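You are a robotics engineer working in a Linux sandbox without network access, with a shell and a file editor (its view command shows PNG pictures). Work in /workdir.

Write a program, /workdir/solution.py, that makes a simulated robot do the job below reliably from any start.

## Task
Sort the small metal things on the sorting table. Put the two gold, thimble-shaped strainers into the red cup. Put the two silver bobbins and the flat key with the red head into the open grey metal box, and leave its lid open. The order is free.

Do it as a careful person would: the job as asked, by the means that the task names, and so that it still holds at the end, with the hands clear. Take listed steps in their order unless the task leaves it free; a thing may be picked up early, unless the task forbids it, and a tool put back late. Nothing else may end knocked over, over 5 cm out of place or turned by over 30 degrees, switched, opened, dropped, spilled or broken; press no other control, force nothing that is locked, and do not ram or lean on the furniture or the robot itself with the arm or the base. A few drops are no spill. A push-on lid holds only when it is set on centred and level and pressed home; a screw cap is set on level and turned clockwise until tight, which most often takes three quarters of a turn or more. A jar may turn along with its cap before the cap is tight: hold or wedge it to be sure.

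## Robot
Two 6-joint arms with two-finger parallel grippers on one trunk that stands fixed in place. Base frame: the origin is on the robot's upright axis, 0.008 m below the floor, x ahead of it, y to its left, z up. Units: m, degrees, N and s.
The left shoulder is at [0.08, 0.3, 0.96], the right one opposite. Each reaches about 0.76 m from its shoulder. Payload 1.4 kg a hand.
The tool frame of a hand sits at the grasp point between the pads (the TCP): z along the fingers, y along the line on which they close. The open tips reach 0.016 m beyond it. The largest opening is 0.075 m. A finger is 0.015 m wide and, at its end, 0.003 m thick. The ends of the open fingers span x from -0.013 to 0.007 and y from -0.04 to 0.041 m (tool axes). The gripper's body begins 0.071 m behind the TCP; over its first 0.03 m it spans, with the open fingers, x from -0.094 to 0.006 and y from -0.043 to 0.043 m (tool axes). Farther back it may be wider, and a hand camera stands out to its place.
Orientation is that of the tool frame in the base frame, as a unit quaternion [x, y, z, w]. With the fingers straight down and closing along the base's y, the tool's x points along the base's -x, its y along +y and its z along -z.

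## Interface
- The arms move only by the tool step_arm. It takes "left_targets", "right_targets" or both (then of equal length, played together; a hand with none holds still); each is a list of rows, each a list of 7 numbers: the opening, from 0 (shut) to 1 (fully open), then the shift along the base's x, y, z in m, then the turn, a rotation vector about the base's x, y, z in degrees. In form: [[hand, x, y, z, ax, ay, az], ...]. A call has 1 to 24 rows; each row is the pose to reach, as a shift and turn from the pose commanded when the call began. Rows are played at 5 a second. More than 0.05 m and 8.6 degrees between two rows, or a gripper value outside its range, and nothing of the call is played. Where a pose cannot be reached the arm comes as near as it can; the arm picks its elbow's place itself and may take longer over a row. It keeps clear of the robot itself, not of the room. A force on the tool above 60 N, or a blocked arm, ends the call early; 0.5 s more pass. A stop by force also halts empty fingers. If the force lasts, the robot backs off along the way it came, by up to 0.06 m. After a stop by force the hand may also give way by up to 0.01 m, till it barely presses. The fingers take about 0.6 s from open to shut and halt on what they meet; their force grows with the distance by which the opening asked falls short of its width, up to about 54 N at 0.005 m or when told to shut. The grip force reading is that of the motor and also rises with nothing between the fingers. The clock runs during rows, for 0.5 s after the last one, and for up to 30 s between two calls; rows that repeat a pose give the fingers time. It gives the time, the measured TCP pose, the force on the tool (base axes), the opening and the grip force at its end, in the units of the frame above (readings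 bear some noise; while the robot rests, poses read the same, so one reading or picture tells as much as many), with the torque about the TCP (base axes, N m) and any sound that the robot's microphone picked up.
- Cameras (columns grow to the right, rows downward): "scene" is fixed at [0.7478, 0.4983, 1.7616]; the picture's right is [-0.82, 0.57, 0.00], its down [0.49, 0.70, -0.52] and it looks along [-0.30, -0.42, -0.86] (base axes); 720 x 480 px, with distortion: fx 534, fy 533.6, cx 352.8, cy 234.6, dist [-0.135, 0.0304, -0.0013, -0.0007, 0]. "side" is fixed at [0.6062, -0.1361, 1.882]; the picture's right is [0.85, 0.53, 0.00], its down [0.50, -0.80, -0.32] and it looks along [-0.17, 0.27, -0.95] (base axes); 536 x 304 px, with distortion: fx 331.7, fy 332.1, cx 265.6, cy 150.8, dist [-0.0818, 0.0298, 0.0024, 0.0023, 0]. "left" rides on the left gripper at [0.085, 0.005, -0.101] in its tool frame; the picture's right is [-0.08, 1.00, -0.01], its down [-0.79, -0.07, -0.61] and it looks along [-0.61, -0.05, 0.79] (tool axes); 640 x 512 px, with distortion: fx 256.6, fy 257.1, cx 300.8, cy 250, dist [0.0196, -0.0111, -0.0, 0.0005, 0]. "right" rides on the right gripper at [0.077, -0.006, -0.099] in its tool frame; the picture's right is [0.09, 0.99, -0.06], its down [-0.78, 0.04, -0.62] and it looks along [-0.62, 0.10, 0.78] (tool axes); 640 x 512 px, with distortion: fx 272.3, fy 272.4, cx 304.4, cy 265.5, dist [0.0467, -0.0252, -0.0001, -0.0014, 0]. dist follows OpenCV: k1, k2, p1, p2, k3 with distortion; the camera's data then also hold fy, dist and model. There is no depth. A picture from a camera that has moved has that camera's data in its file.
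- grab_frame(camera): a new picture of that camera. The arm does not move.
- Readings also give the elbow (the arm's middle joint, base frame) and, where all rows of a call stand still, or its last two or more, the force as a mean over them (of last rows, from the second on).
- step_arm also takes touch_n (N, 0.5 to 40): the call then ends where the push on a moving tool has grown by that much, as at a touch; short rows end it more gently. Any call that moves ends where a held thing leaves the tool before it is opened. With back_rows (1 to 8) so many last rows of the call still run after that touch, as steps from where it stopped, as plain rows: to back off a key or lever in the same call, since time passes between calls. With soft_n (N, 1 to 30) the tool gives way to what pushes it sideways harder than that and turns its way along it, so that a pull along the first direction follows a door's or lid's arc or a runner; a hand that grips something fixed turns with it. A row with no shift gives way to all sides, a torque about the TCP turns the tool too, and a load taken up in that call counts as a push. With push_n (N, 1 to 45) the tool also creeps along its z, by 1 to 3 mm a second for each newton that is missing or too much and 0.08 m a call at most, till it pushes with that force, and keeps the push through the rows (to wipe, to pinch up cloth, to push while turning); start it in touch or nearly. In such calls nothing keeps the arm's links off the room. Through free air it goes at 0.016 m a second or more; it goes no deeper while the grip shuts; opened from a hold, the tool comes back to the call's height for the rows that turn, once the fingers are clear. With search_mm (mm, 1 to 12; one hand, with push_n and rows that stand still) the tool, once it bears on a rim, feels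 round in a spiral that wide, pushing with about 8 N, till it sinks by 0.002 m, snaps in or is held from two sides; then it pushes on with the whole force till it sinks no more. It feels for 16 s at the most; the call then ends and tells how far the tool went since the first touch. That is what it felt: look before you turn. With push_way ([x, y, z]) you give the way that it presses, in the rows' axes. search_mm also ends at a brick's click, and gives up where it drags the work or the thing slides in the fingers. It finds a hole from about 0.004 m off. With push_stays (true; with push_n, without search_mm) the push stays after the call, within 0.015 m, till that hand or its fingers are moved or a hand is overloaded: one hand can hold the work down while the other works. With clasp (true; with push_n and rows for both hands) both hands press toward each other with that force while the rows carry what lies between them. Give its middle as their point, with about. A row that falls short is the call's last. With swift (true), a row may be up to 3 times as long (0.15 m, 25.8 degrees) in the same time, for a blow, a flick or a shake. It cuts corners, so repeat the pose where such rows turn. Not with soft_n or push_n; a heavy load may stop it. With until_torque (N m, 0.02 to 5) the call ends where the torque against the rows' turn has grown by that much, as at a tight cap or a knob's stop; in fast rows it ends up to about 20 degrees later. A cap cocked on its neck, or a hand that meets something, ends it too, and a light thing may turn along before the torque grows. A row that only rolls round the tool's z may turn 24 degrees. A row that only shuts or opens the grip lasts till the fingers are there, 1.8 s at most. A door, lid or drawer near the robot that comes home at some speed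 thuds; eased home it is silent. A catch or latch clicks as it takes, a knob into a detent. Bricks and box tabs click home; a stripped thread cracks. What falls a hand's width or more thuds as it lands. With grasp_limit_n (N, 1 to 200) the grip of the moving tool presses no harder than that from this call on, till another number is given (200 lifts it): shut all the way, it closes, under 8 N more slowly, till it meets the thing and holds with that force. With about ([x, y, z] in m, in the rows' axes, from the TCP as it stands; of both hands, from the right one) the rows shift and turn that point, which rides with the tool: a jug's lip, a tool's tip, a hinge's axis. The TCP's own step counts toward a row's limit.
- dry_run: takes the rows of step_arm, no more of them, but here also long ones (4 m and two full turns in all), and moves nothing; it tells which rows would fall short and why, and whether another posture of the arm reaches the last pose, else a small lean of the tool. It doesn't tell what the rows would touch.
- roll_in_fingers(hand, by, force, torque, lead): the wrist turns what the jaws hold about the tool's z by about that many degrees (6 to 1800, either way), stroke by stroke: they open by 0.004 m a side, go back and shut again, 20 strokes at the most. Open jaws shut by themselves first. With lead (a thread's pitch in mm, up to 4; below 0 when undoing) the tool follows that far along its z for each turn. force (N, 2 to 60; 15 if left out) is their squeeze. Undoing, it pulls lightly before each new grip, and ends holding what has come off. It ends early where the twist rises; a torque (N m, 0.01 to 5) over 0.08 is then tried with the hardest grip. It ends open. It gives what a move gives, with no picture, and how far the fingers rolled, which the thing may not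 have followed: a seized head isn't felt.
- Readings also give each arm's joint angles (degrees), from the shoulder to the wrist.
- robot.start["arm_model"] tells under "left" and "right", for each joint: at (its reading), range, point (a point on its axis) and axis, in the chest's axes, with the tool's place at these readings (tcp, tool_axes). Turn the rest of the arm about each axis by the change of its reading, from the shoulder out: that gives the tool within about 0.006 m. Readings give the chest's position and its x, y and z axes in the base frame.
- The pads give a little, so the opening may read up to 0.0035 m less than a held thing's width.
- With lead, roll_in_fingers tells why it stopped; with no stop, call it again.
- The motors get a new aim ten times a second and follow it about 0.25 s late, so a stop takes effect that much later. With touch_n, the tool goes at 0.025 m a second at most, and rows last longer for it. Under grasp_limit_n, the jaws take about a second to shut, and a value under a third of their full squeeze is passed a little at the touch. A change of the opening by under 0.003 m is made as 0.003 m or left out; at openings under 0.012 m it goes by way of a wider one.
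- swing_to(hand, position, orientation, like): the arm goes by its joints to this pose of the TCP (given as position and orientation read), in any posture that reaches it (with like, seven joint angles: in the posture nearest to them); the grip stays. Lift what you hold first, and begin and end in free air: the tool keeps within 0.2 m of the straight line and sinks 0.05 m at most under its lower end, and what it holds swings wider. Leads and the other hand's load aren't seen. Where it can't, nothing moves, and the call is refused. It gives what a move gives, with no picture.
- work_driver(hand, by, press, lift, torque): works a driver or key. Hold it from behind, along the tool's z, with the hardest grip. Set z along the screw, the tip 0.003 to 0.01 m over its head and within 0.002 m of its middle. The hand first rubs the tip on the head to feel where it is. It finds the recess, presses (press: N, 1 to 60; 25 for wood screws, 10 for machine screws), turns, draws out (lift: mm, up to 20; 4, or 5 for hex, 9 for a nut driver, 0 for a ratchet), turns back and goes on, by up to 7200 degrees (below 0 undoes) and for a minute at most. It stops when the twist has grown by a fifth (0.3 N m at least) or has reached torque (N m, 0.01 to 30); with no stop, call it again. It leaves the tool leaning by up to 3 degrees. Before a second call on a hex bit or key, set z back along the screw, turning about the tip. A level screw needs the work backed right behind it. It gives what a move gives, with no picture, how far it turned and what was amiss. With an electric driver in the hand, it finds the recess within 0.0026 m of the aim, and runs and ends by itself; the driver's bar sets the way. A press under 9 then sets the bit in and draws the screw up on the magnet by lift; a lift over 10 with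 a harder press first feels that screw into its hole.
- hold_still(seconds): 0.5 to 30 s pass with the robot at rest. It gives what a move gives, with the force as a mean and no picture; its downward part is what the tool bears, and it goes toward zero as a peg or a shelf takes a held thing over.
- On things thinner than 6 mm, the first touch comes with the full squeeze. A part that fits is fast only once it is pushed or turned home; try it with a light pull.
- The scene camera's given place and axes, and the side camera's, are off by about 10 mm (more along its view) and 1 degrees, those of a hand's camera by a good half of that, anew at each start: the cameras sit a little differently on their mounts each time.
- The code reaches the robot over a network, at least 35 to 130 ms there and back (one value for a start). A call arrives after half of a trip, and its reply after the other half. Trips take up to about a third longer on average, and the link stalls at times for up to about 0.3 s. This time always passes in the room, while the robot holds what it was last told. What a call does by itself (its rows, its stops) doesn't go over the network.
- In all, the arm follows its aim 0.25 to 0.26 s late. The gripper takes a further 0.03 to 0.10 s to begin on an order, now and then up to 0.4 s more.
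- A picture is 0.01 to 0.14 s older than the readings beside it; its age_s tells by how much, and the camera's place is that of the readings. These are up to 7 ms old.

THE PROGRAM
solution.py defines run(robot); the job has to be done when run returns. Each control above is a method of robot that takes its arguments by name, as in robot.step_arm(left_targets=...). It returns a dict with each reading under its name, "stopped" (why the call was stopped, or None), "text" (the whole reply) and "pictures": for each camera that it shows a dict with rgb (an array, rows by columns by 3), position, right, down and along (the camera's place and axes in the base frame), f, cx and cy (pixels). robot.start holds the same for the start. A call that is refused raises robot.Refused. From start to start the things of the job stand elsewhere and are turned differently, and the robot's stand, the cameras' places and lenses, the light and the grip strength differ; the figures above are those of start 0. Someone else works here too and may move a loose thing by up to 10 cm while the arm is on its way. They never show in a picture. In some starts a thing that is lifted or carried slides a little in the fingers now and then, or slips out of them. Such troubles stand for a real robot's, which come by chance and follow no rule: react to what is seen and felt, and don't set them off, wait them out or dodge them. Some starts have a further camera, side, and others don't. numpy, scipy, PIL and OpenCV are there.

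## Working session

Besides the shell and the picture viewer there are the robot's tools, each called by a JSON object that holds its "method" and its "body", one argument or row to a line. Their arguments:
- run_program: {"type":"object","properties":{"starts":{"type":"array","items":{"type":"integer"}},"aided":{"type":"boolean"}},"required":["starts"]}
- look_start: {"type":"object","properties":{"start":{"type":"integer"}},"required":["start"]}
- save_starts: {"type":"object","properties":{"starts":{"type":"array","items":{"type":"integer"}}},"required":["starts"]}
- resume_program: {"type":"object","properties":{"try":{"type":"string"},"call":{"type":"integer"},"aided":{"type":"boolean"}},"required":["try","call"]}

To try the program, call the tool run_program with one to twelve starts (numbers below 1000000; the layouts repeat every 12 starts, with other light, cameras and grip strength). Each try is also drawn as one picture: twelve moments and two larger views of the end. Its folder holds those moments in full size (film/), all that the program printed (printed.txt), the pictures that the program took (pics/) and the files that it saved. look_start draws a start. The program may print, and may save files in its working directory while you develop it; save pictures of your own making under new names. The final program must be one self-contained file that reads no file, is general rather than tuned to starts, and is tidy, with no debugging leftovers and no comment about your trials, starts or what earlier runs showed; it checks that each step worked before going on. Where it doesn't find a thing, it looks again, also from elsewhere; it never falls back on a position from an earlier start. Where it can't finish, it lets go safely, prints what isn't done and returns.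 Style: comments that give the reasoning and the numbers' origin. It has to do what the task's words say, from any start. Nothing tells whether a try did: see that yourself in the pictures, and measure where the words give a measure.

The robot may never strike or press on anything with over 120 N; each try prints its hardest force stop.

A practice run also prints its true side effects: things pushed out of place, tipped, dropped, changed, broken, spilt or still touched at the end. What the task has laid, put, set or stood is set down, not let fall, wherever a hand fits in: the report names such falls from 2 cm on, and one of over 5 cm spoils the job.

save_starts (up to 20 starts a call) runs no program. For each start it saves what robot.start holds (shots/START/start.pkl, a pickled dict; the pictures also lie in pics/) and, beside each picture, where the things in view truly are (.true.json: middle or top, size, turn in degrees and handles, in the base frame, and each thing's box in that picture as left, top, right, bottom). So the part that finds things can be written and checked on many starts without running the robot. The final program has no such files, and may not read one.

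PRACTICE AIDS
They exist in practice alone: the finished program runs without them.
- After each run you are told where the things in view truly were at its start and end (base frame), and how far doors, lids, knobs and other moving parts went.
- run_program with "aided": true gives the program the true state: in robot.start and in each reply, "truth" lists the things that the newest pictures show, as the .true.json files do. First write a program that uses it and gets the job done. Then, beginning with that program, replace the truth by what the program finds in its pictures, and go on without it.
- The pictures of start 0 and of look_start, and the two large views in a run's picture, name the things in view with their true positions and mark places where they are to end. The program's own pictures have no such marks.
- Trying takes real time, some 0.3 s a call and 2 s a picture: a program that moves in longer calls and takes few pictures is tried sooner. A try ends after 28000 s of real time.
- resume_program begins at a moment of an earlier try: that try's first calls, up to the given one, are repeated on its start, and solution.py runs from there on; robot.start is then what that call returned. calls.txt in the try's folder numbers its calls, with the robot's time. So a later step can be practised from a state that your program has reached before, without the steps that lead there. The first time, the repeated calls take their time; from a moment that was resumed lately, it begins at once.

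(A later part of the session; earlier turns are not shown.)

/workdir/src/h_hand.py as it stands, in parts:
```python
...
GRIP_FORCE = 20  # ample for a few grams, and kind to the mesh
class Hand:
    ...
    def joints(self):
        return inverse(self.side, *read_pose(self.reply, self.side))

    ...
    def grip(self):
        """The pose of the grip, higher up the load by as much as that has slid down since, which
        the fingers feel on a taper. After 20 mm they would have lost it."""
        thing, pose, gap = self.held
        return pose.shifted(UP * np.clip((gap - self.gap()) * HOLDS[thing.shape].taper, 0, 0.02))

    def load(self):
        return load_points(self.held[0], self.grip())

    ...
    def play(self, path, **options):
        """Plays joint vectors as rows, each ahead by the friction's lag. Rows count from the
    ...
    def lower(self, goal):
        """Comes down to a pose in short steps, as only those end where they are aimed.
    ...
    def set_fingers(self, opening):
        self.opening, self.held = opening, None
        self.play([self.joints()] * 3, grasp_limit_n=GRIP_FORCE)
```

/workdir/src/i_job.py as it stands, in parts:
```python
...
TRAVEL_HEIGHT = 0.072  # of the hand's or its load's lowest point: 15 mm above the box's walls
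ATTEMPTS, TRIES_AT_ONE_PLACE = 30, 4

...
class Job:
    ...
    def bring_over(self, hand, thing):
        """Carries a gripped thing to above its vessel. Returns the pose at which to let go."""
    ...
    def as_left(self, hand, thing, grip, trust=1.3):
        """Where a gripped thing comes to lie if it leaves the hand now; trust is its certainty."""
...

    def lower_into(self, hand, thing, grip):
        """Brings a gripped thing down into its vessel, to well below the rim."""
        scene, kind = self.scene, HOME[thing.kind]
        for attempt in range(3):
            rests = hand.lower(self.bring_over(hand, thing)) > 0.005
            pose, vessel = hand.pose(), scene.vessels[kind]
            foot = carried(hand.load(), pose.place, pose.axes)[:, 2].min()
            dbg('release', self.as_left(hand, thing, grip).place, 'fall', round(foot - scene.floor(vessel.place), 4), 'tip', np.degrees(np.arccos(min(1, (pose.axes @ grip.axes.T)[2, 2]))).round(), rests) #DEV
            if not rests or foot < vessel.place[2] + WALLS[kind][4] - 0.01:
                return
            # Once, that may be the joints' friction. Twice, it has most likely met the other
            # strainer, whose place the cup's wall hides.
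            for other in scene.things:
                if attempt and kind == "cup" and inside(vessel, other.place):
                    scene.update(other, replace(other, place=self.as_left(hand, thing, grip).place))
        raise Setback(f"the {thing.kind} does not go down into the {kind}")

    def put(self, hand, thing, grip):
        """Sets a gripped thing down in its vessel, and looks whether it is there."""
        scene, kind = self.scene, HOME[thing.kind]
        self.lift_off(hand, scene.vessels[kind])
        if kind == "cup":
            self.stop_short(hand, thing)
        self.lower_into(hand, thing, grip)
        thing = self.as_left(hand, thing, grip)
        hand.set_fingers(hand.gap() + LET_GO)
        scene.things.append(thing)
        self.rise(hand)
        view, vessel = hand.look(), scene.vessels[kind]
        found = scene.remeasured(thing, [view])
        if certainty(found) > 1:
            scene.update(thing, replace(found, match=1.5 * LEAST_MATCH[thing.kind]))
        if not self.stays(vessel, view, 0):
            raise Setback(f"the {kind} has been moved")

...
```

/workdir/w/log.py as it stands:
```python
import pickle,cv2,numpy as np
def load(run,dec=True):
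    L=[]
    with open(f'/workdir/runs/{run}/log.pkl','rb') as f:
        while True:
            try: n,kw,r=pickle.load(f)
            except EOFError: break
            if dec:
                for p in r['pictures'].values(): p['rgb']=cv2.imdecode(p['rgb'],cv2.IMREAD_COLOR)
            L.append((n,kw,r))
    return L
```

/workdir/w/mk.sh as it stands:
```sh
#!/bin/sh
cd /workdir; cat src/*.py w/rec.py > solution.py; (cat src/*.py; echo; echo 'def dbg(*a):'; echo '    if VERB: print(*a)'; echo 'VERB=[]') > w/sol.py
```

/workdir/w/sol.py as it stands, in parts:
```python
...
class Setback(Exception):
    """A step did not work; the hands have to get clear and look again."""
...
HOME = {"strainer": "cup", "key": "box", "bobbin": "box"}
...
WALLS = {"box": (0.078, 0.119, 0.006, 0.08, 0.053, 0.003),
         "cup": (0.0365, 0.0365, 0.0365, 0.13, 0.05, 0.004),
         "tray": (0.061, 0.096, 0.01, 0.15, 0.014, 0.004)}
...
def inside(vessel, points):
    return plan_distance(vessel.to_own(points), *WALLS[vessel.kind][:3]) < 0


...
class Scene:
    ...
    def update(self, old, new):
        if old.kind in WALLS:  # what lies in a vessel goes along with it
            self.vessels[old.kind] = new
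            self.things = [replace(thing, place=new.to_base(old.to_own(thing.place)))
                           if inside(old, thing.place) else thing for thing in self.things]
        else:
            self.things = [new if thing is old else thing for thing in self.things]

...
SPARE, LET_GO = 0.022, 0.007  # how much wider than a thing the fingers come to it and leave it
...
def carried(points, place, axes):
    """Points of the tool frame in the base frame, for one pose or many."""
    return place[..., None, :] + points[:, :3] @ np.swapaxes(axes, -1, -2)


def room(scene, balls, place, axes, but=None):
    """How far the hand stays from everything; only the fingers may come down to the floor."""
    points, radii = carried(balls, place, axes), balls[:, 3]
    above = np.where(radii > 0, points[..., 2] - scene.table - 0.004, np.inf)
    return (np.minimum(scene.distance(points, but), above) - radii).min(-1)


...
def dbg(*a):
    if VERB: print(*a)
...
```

```bash
cd /workdir && python - <<'E'
def sub(p,*pairs):
    s=open(p).read()
    for a,b in pairs:
        assert s.count(a)==1,(p,a,s.count(a))
        s=s.replace(a,b)
    open(p,'w').write(s)
s=open('src/i_job.py').read()
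i,j=s.index('    def lower_into'),s.index('    def put(self')
new='''    def lower_into(self, hand, thing, grip):
        """Brings a gripped thing down into its vessel, to well below the rim. The cup's wall hides
        where the first strainer has come to lie, so the second one has to feel for room."""
        scene, kind = self.scene, HOME[thing.kind]
        for attempt in range(3):
            rests = hand.lower(self.bring_over(hand, thing)) > 0.005
            pose, vessel = hand.pose(), scene.vessels[kind]
            foot = carried(hand.load(), pose.place, pose.axes)[:, 2].min() - vessel.place[2]
            dbg('release', self.as_left(hand, thing, grip).place, 'fall', round(foot - WALLS[kind][5], 4), 'tip', np.degrees(np.arccos(min(1, (pose.axes @ grip.axes.T)[2, 2]))).round(), rests) #DEV
            hidden = [each for each in scene.things if kind == "cup" and inside(vessel, each.place)]
            if rests and foot > WALLS[kind][4] - 0.01:
                if not attempt:
                    continue  # once, that may be the joints' friction
            elif not (hidden and foot > PERCH_HEIGHT and attempt < 2 and hand.load_is_propped()):
                return
            dbg('  !! other side') #DEV
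            for other in hidden:
                scene.update(other, replace(other, place=self.as_left(hand, thing, grip).place))
        raise Setback(f"the {thing.kind} does not go down into the {kind}")

'''
open('src/i_job.py','w').write(s[:i]+new+s[j:])
sub('src/i_job.py',("ATTEMPTS, TRIES","PERCH_HEIGHT = 0.022  # a fallen strainer is thicker, so a foot below this is not on top of one\nATTEMPTS, TRIES"))
sub('src/h_hand.py',("""        self.play([self.joints()] * 3, grasp_limit_n=GRIP_FORCE)
""","""        self.play([self.joints()] * 3, grasp_limit_n=GRIP_FORCE)

    def load_is_propped(self):
        \"\"\"Lets go and shuts the fingers again. A load that has not sunk away is held once more.\"\"\"
        held, gap = self.held, self.gap()
        self.set_fingers(gap + LET_GO)
        self.set_fingers(0)
        dbg('  !! felt', gap, self.gap()) #DEV
        if self.gap() > gap - 0.0012:
            self.held = held
        return bool(self.held)
"""))
E
sh w/mk.sh; python -c "import solution"; grep -v '#DEV' solution.py | head -1400 | awk 'length>100'
```

```text
(no output)
```

{"method": "run_program", "body": {
  "starts": [311,215,323,335,347,318],
  "aided": true
}}

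```text
start 311: the program ran to its end; ended at 366 s after 201 calls; force stops 0; side effects: none; picture: runs/022_start311/film.png
truly, at the start (base frame, m): inlet strainer middle [0.596, -0.082, 0.886], turned 86.0 degrees; coin cup middle [0.749, -0.024, 0.888], turned 96.0 degrees; inlet strainer middle [0.704, -0.213, 0.882], turned 1.0 degrees; bobbin middle [0.594, -0.016, 0.873], turned 157.0 degrees; cash box middle [0.652, 0.21, 0.89], turned -93.0 degrees; bobbin middle [0.514, 0.231, 0.869], turned 68.0 degrees; coin drawer key middle [0.521, 0.167, 0.865], turned -56.0 degrees; amenity tray middle [0.584, -0.065, 0.869], turned -91.0 degrees; table napkin middle [0.589, 0.586, 0.881], its own corners [[0.614, 0.673, 0.863], [0.667, 0.535, 0.899], [0.579, 0.454, 0.864], [0.547, 0.614, 0.863]], 35% lying open; cash box lid middle [0.786, 0.204, 1.001], turned to 105.0 degrees (shut 0.0, open 105.0)
truly, at the end (base frame, m): inlet strainer middle [0.763, -0.008, 0.879], turned 25.0 degrees; coin cup middle [0.748, -0.018, 0.888], turned 96.0 degrees; inlet strainer middle [0.736, -0.027, 0.886], turned 5.0 degrees; bobbin middle [0.666, 0.138, 0.873], turned 179.0 degrees; cash box middle [0.652, 0.21, 0.89], turned -93.0 degrees; bobbin middle [0.631, 0.247, 0.873], turned 60.0 degrees; coin drawer key middle [0.639, 0.172, 0.87], turned -9.0 degrees; table napkin middle [0.589, 0.586, 0.881], its own corners [[0.614, 0.673, 0.863], [0.667, 0.535, 0.899], [0.579, 0.454, 0.864], [0.547, 0.614, 0.863]], 35% lying open
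truly, parts that move: cash box lid turns from 0 (shut) to 105 (open) degrees: 105 at the start, 105 to 105 on the way, 105 at the end; ticket printer print key slides from 0 (shut) to 3 (open) mm: -0 at the start, -0 to -0 on the way, -0 at the end; laundry scale tare button slides from 0 (shut) to 2 (open) mm: -0 at the start, -0 to -0 on the way, -0 at the end; ticket printer lid turns from 0 (shut) to 100 (open) degrees: -0 at the start, -0 to -0 on the way, -0 at the end
Looking again, as the bobbin is no longer where it was.

start 215: the program ran to its end; ended at 343 s after 189 calls; force stops 0; side effects: none; picture: runs/022_start215/film.png
truly, at the start (base frame, m): inlet strainer middle [0.596, -0.082, 0.886], turned 86.0 degrees; coin cup middle [0.749, -0.024, 0.888], turned 96.0 degrees; inlet strainer middle [0.704, -0.213, 0.882], turned 1.0 degrees; bobbin middle [0.594, -0.016, 0.873], turned 157.0 degrees; cash box middle [0.652, 0.21, 0.89], turned -93.0 degrees; bobbin middle [0.514, 0.231, 0.869], turned 68.0 degrees; coin drawer key middle [0.521, 0.167, 0.865], turned -56.0 degrees; amenity tray middle [0.584, -0.065, 0.869], turned -91.0 degrees; table napkin middle [0.589, 0.586, 0.881], its own corners [[0.614, 0.673, 0.863], [0.667, 0.535, 0.899], [0.579, 0.454, 0.864], [0.547, 0.614, 0.863]], 35% lying open; cash box lid middle [0.786, 0.204, 1.001], turned to 105.0 degrees (shut 0.0, open 105.0)
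truly, at the end (base frame, m): inlet strainer middle [0.753, -0.007, 0.879], turned 25.0 degrees; coin cup middle [0.749, -0.018, 0.888], turned 86.0 degrees; inlet strainer middle [0.737, -0.029, 0.879], turned 37.0 degrees; bobbin middle [0.676, 0.282, 0.873], turned 179.0 degrees; cash box middle [0.652, 0.21, 0.89], turned -93.0 degrees; bobbin middle [0.63, 0.175, 0.873], turned 78.0 degrees; coin drawer key middle [0.644, 0.241, 0.87], turned -9.0 degrees; table napkin middle [0.589, 0.586, 0.881], its own corners [[0.614, 0.673, 0.863], [0.667, 0.535, 0.899], [0.579, 0.454, 0.864], [0.547, 0.614, 0.863]], 35% lying open
truly, parts that move: cash box lid turns from 0 (shut) to 105 (open) degrees: 105 at the start, 105 to 105 on the way, 105 at the end; ticket printer print key slides from 0 (shut) to 3 (open) mm: -0 at the start, -0 to -0 on the way, -0 at the end; laundry scale tare button slides from 0 (shut) to 2 (open) mm: -0 at the start, -0 to -0 on the way, -0 at the end; ticket printer lid turns from 0 (shut) to 100 (open) degrees: -0 at the start, -0 to -0 on the way, -0 at the end

start 323: the program ran to its end; ended at 366 s after 199 calls; force stops 0; side effects: none; picture: runs/022_start323/film.png
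truly, at the start (base frame, m): inlet strainer middle [0.596, -0.082, 0.886], turned 86.0 degrees; coin cup middle [0.749, -0.024, 0.888], turned 96.0 degrees; inlet strainer middle [0.704, -0.213, 0.882], turned 1.0 degrees; bobbin middle [0.594, -0.016, 0.873], turned 157.0 degrees; cash box middle [0.652, 0.21, 0.89], turned -93.0 degrees; bobbin middle [0.514, 0.231, 0.869], turned 68.0 degrees; coin drawer key middle [0.521, 0.167, 0.865], turned -56.0 degrees; amenity tray middle [0.584, -0.065, 0.869], turned -91.0 degrees; table napkin middle [0.589, 0.586, 0.881], its own corners [[0.614, 0.673, 0.863], [0.667, 0.535, 0.899], [0.579, 0.454, 0.864], [0.547, 0.614, 0.863]], 35% lying open; cash box lid middle [0.786, 0.204, 1.001], turned to 105.0 degrees (shut 0.0, open 105.0)
truly, at the end (base frame, m): inlet strainer middle [0.764, -0.009, 0.879], turned 56.0 degrees; coin cup middle [0.752, -0.02, 0.888], turned 94.0 degrees; inlet strainer middle [0.743, -0.03, 0.886], turned 32.0 degrees; bobbin middle [0.676, 0.281, 0.873], turned -167.0 degrees; cash box middle [0.652, 0.21, 0.89], turned -93.0 degrees; bobbin middle [0.634, 0.247, 0.873], turned 62.0 degrees; coin drawer key middle [0.644, 0.173, 0.87], turned -9.0 degrees; table napkin middle [0.589, 0.586, 0.881], its own corners [[0.614, 0.673, 0.863], [0.667, 0.535, 0.899], [0.579, 0.454, 0.864], [0.547, 0.614, 0.863]], 35% lying open
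truly, parts that move: cash box lid turns from 0 (shut) to 105 (open) degrees: 105 at the start, 105 to 105 on the way, 105 at the end; ticket printer print key slides from 0 (shut) to 3 (open) mm: -0 at the start, -0 to -0 on the way, -0 at the end; laundry scale tare button slides from 0 (shut) to 2 (open) mm: -0 at the start, -0 to -0 on the way, -0 at the end; ticket printer lid turns from 0 (shut) to 100 (open) degrees: -0 at the start, -0 to -0 on the way, -0 at the end
Looking again, as the bobbin is no longer where it was.

start 335: the program ran to its end; ended at 424 s after 218 calls; force stops 0; side effects: bobbin was let fall 5 cm into its place; picture: runs/022_start335/film.png
truly, at the start (base frame, m): inlet strainer middle [0.596, -0.082, 0.886], turned 86.0 degrees; coin cup middle [0.749, -0.024, 0.888], turned 96.0 degrees; inlet strainer middle [0.704, -0.213, 0.882], turned 1.0 degrees; bobbin middle [0.594, -0.016, 0.873], turned 157.0 degrees; cash box middle [0.652, 0.21, 0.89], turned -93.0 degrees; bobbin middle [0.514, 0.231, 0.869], turned 68.0 degrees; coin drawer key middle [0.521, 0.167, 0.865], turned -56.0 degrees; amenity tray middle [0.584, -0.065, 0.869], turned -91.0 degrees; table napkin middle [0.589, 0.586, 0.881], its own corners [[0.614, 0.673, 0.863], [0.667, 0.535, 0.899], [0.579, 0.454, 0.864], [0.547, 0.614, 0.863]], 35% lying open; cash box lid middle [0.786, 0.204, 1.001], turned to 105.0 degrees (shut 0.0, open 105.0)
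truly, at the end (base frame, m): inlet strainer middle [0.751, -0.036, 0.879], turned -73.0 degrees; coin cup middle [0.754, -0.022, 0.888], turned 94.0 degrees; inlet strainer middle [0.766, -0.008, 0.891], turned -23.0 degrees; bobbin middle [0.677, 0.243, 0.873], turned -178.0 degrees; cash box middle [0.652, 0.21, 0.89], turned -93.0 degrees; bobbin middle [0.598, 0.179, 0.879], turned 77.0 degrees; coin drawer key middle [0.631, 0.281, 0.87], turned -9.0 degrees; table napkin middle [0.589, 0.586, 0.881], its own corners [[0.614, 0.673, 0.863], [0.667, 0.535, 0.899], [0.579, 0.454, 0.864], [0.547, 0.614, 0.863]], 35% lying open
truly, parts that move: cash box lid turns from 0 (shut) to 105 (open) degrees: 105 at the start, 105 to 105 on the way, 105 at the end; ticket printer print key slides from 0 (shut) to 3 (open) mm: -0 at the start, -0 to -0 on the way, -0 at the end; laundry scale tare button slides from 0 (shut) to 2 (open) mm: -0 at the start, -0 to -0 on the way, -0 at the end; ticket printer lid turns from 0 (shut) to 100 (open) degrees: -0 at the start, -0 to -0 on the way, -0 at the end
Looking again, as the load slipped out of the fingers.
Not done: 1 x bobbin not known to be in the box.

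start 347: the program ran to its end; ended at 372 s after 194 calls; force stops 0; side effects: none; picture: runs/022_start347/film.png
truly, at the start (base frame, m): inlet strainer middle [0.596, -0.082, 0.886], turned 86.0 degrees; coin cup middle [0.749, -0.024, 0.888], turned 96.0 degrees; inlet strainer middle [0.704, -0.213, 0.882], turned 1.0 degrees; bobbin middle [0.594, -0.016, 0.873], turned 157.0 degrees; cash box middle [0.652, 0.21, 0.89], turned -93.0 degrees; bobbin middle [0.514, 0.231, 0.869], turned 68.0 degrees; coin drawer key middle [0.521, 0.167, 0.865], turned -56.0 degrees; amenity tray middle [0.584, -0.065, 0.869], turned -91.0 degrees; table napkin middle [0.589, 0.586, 0.881], its own corners [[0.614, 0.673, 0.863], [0.667, 0.535, 0.899], [0.579, 0.454, 0.864], [0.547, 0.614, 0.863]], 35% lying open; cash box lid middle [0.786, 0.204, 1.001], turned to 105.0 degrees (shut 0.0, open 105.0)
truly, at the end (base frame, m): inlet strainer middle [0.762, -0.034, 0.879], turned 84.0 degrees; coin cup middle [0.751, -0.022, 0.888], turned 96.0 degrees; inlet strainer middle [0.73, -0.034, 0.906], turned 16.0 degrees; bobbin middle [0.677, 0.279, 0.873], turned 133.0 degrees; cash box middle [0.652, 0.21, 0.89], turned -93.0 degrees; bobbin middle [0.634, 0.175, 0.873], turned 79.0 degrees; coin drawer key middle [0.645, 0.242, 0.87], turned -8.0 degrees; table napkin middle [0.589, 0.586, 0.881], its own corners [[0.614, 0.673, 0.863], [0.667, 0.535, 0.899], [0.579, 0.454, 0.864], [0.547, 0.614, 0.863]], 35% lying open
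truly, parts that move: cash box lid turns from 0 (shut) to 105 (open) degrees: 105 at the start, 105 to 105 on the way, 105 at the end; ticket printer print key slides from 0 (shut) to 3 (open) mm: -0 at the start, -0 to -0 on the way, -0 at the end; laundry scale tare button slides from 0 (shut) to 2 (open) mm: -0 at the start, -0 to -0 on the way, -0 at the end; ticket printer lid turns from 0 (shut) to 100 (open) degrees: -0 at the start, -0 to -0 on the way, -0 at the end

start 318: the program ran to its end; ended at 311 s after 173 calls; force stops 0; side effects: none; picture: runs/022_start318/film.png
truly, at the start (base frame, m): inlet strainer middle [0.487, -0.031, 0.883], turned -88.0 degrees; coin cup middle [0.716, -0.117, 0.884], turned 22.0 degrees; inlet strainer middle [0.453, -0.243, 0.879], turned 42.0 degrees; bobbin middle [0.526, 0.003, 0.869], turned -127.0 degrees; cash box middle [0.605, 0.246, 0.885], turned -95.0 degrees; bobbin middle [0.457, 0.228, 0.865], turned 113.0 degrees; coin drawer key middle [0.468, 0.135, 0.862], turned 54.0 degrees; amenity tray middle [0.508, -0.035, 0.866], turned -102.0 degrees; cash box lid middle [0.733, 0.234, 0.992], turned to 105.0 degrees (shut 0.0, open 105.0); table napkin middle [0.559, 0.624, 0.877], its own corners [[0.588, 0.71, 0.859], [0.634, 0.57, 0.896], [0.544, 0.493, 0.861], [0.518, 0.654, 0.859]], 35% lying open; ticket printer print key middle [0.788, 0.219, 0.907], slid to -0.0 (shut 0.0, open 0.003); laundry scale tare button middle [0.818, -0.183, 0.923], slid to -0.0 (shut 0.0, open 0.002)
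truly, at the end (base frame, m): inlet strainer middle [0.726, -0.101, 0.883], turned -120.0 degrees; coin cup middle [0.716, -0.117, 0.884], turned 22.0 degrees; inlet strainer middle [0.702, -0.123, 0.883], turned 47.0 degrees; bobbin middle [0.618, 0.174, 0.869], turned -100.0 degrees; cash box middle [0.605, 0.246, 0.885], turned -95.0 degrees; bobbin middle [0.652, 0.266, 0.869], turned 118.0 degrees; coin drawer key middle [0.604, 0.288, 0.866], turned -6.0 degrees; table napkin middle [0.559, 0.624, 0.877], its own corners [[0.588, 0.71, 0.859], [0.634, 0.57, 0.896], [0.544, 0.493, 0.861], [0.518, 0.654, 0.859]], 35% lying open
truly, parts that move: cash box lid turns from 0 (shut) to 105 (open) degrees: 105 at the start, 105 to 105 on the way, 105 at the end; ticket printer print key slides from 0 (shut) to 3 (open) mm: -0 at the start, -0 to -0 on the way, -0 at the end; laundry scale tare button slides from 0 (shut) to 2 (open) mm: -0 at the start, -0 to -0 on the way, -0 at the end; ticket printer lid turns from 0 (shut) to 100 (open) degrees: -0 at the start, -0 to -0 on the way, -0 at the end
```

```bash
cd /workdir/w && python rep.py 022 | cut -c1-900; grep -B9 "slipped" ../runs/022_start335/out.txt | cut -c1-150
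```

```text
## 022_start215
53 ALL z-5; 62 g strainer 19 dz-3; 70 fall28; 84 g strainer 20 dz-1; 90 fall25; 92 !! felt 0.0201 0.0; 95 MOVED cup [0.75, -0.02] by [0 6 0] yaw -10; 95 MOVED strainer [0.75, -0.02] by [ 0 13  0] yaw -47; 105 g bobbin 24 dz0; 111 fall1; 124 g key 25 dz2; 133 fall2; 144 g bobbin 24 dz-2; 151 fall1; 171 ALL; 188 ALL; 189 cpu 103
## 022_start311
53 ALL z-2; 62 g strainer 19 dz-2; 71 fall26; 75 MOVED cup [0.75, -0.02] by [4 2 0] yaw -1; 84 g strainer 20 dz-1; 93 fall21; 95 !! felt 0.0198 0.0; 99 MOVED cup [0.75, -0.02] by [-5  3  0] yaw 1; 99 MOVED strainer [0.75, -0.02] by [15  9 -2] yaw 13; 106 MOVED bobbin [0.51, 0.23] by [20 86  0] yaw 2; 106 SETBACK the bobbin is no longer where it was; 124 ALL; 135 g key 25 dz1; 143 fall10; 155 g bobbin 23 dz-1; 161 fall2; 172 g bobbin 24 dz-1; 180 fall-4; 200 ALL; 201 cpu 93
## 022_start318
53 ALL z-5; 62 g strainer 20 dz-2; 69 fall11; 81 g strainer 19 dz1; 88 fall19; 90 !! felt 0.019 0.0; 103 g bobbin 24 dz1; 110 fall3; 124 g key 25 dz3; 132 fall10; 138 MOVED bobbin [0.58, 0.21] by [69 53  0] yaw 0; 146 g bobbin 24 dz-0; 152 fall-2; 172 ALL; 173 cpu 79
## 022_start323
53 ALL z-4; 61 g strainer 18 dz2; 69 fall20; 72 MOVED cup [0.75, -0.02] by [3 4 0] yaw -2; 82 g strainer 19 dz-4; 89 fall21; 91 !! felt 0.019 0.0; 102 MOVED bobbin [0.51, 0.23] by [20 83  0] yaw 4; 102 SETBACK the bobbin is no longer where it was; 120 ALL; 131 g key 25 dz2; 140 fall6; 153 g bobbin 24 dz-3; 159 fall-0; 170 g bobbin 24 dz-3; 177 fall-1; 198 ALL; 199 cpu 98
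## 022_start335
53 ALL z-2; 62 g strainer 19 dz-2; 70 fall24; 73 MOVED cup [0.75, -0.02] by [4 2 0] yaw -2; 83 g strainer 19 dz-3; 92 fall28; 94 !! felt 0.0194 0.0; 98 MOVED strainer [0.75, -0.04] by [2 4 3] yaw 30; 108 g bobbin 23 dz3; 113 !! step_arm ['stopped in row 5 (left hand): the held thing left the tool; the commanded pose is now the measured one']; 113 SETBACK the load slipped out of the fingers; 131 ALL; 148 ALL; 157 g key 25 dz1; 163 fall2; 174 g bobbin 24 dz-6; 180 fall2; 200 ALL; 217 ALL; 218 cpu 128
## 022_start347
53 ALL z-4; 61 g strainer 18 dz2; 70 fall25; 74 MOVED cup [0.75, -0.02] by [3 2 0] yaw -2; 84 g strainer 20 dz-3; 92 fall29; 94 !! felt 0.0203 0.0119; 109 g bobbin 24 dz-4; 117 fall3; 130 g key 25 dz1; 138 fall2; 149 g bobbin 24 dz-4; 156 fall10; 176 ALL; 193 ALL; 194 cpu 102
[105]    again bobbin [0.5116 0.2284 0.8601] [-0.2  2.7  0. ] 0 39
[106]   move l [0.5038 0.2337 0.9   ] err [ 0.2  0.5 -0.7] tilt 30 [-1.3, -0.7, 1.1] 0.0469
[107]   move l [0.5038 0.2337 0.8843] err [ 0.4 -0.4 -0.1] tilt 30 [-3.2, 2.2, 0.7] 0.0469
[108] gripped bobbin [0.5114 0.2311 0.8601] 0.0232 [0.0007 0.0001 0.0026]
[109]   move l [0.5045 0.2338 0.9559] err [-0.1  0.1 -3.9] tilt 30 [-0.5, -0.2, -4.3] 0.0232
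[110]   move l [0.6212 0.1761 0.9561] err [ 0.4 -1.3  6.8] tilt 33 [-3.4, 1.2, 0.1] 0.0232
[111]    again box [0.6504 0.2098 0.8587] [-0.3 -0.7  0.7] 0 35
[112]   move l [0.6212 0.1761 0.9561] err [ -1.4   0.  -12.4] tilt 31 [4.6, -0.4, 1.6] 0.0232
[113]   !! step_arm ['stopped in row 5 (left hand): the held thing left the tool; the commanded pose is now the measured one']
[113] SETBACK the load slipped out of the fingers
```

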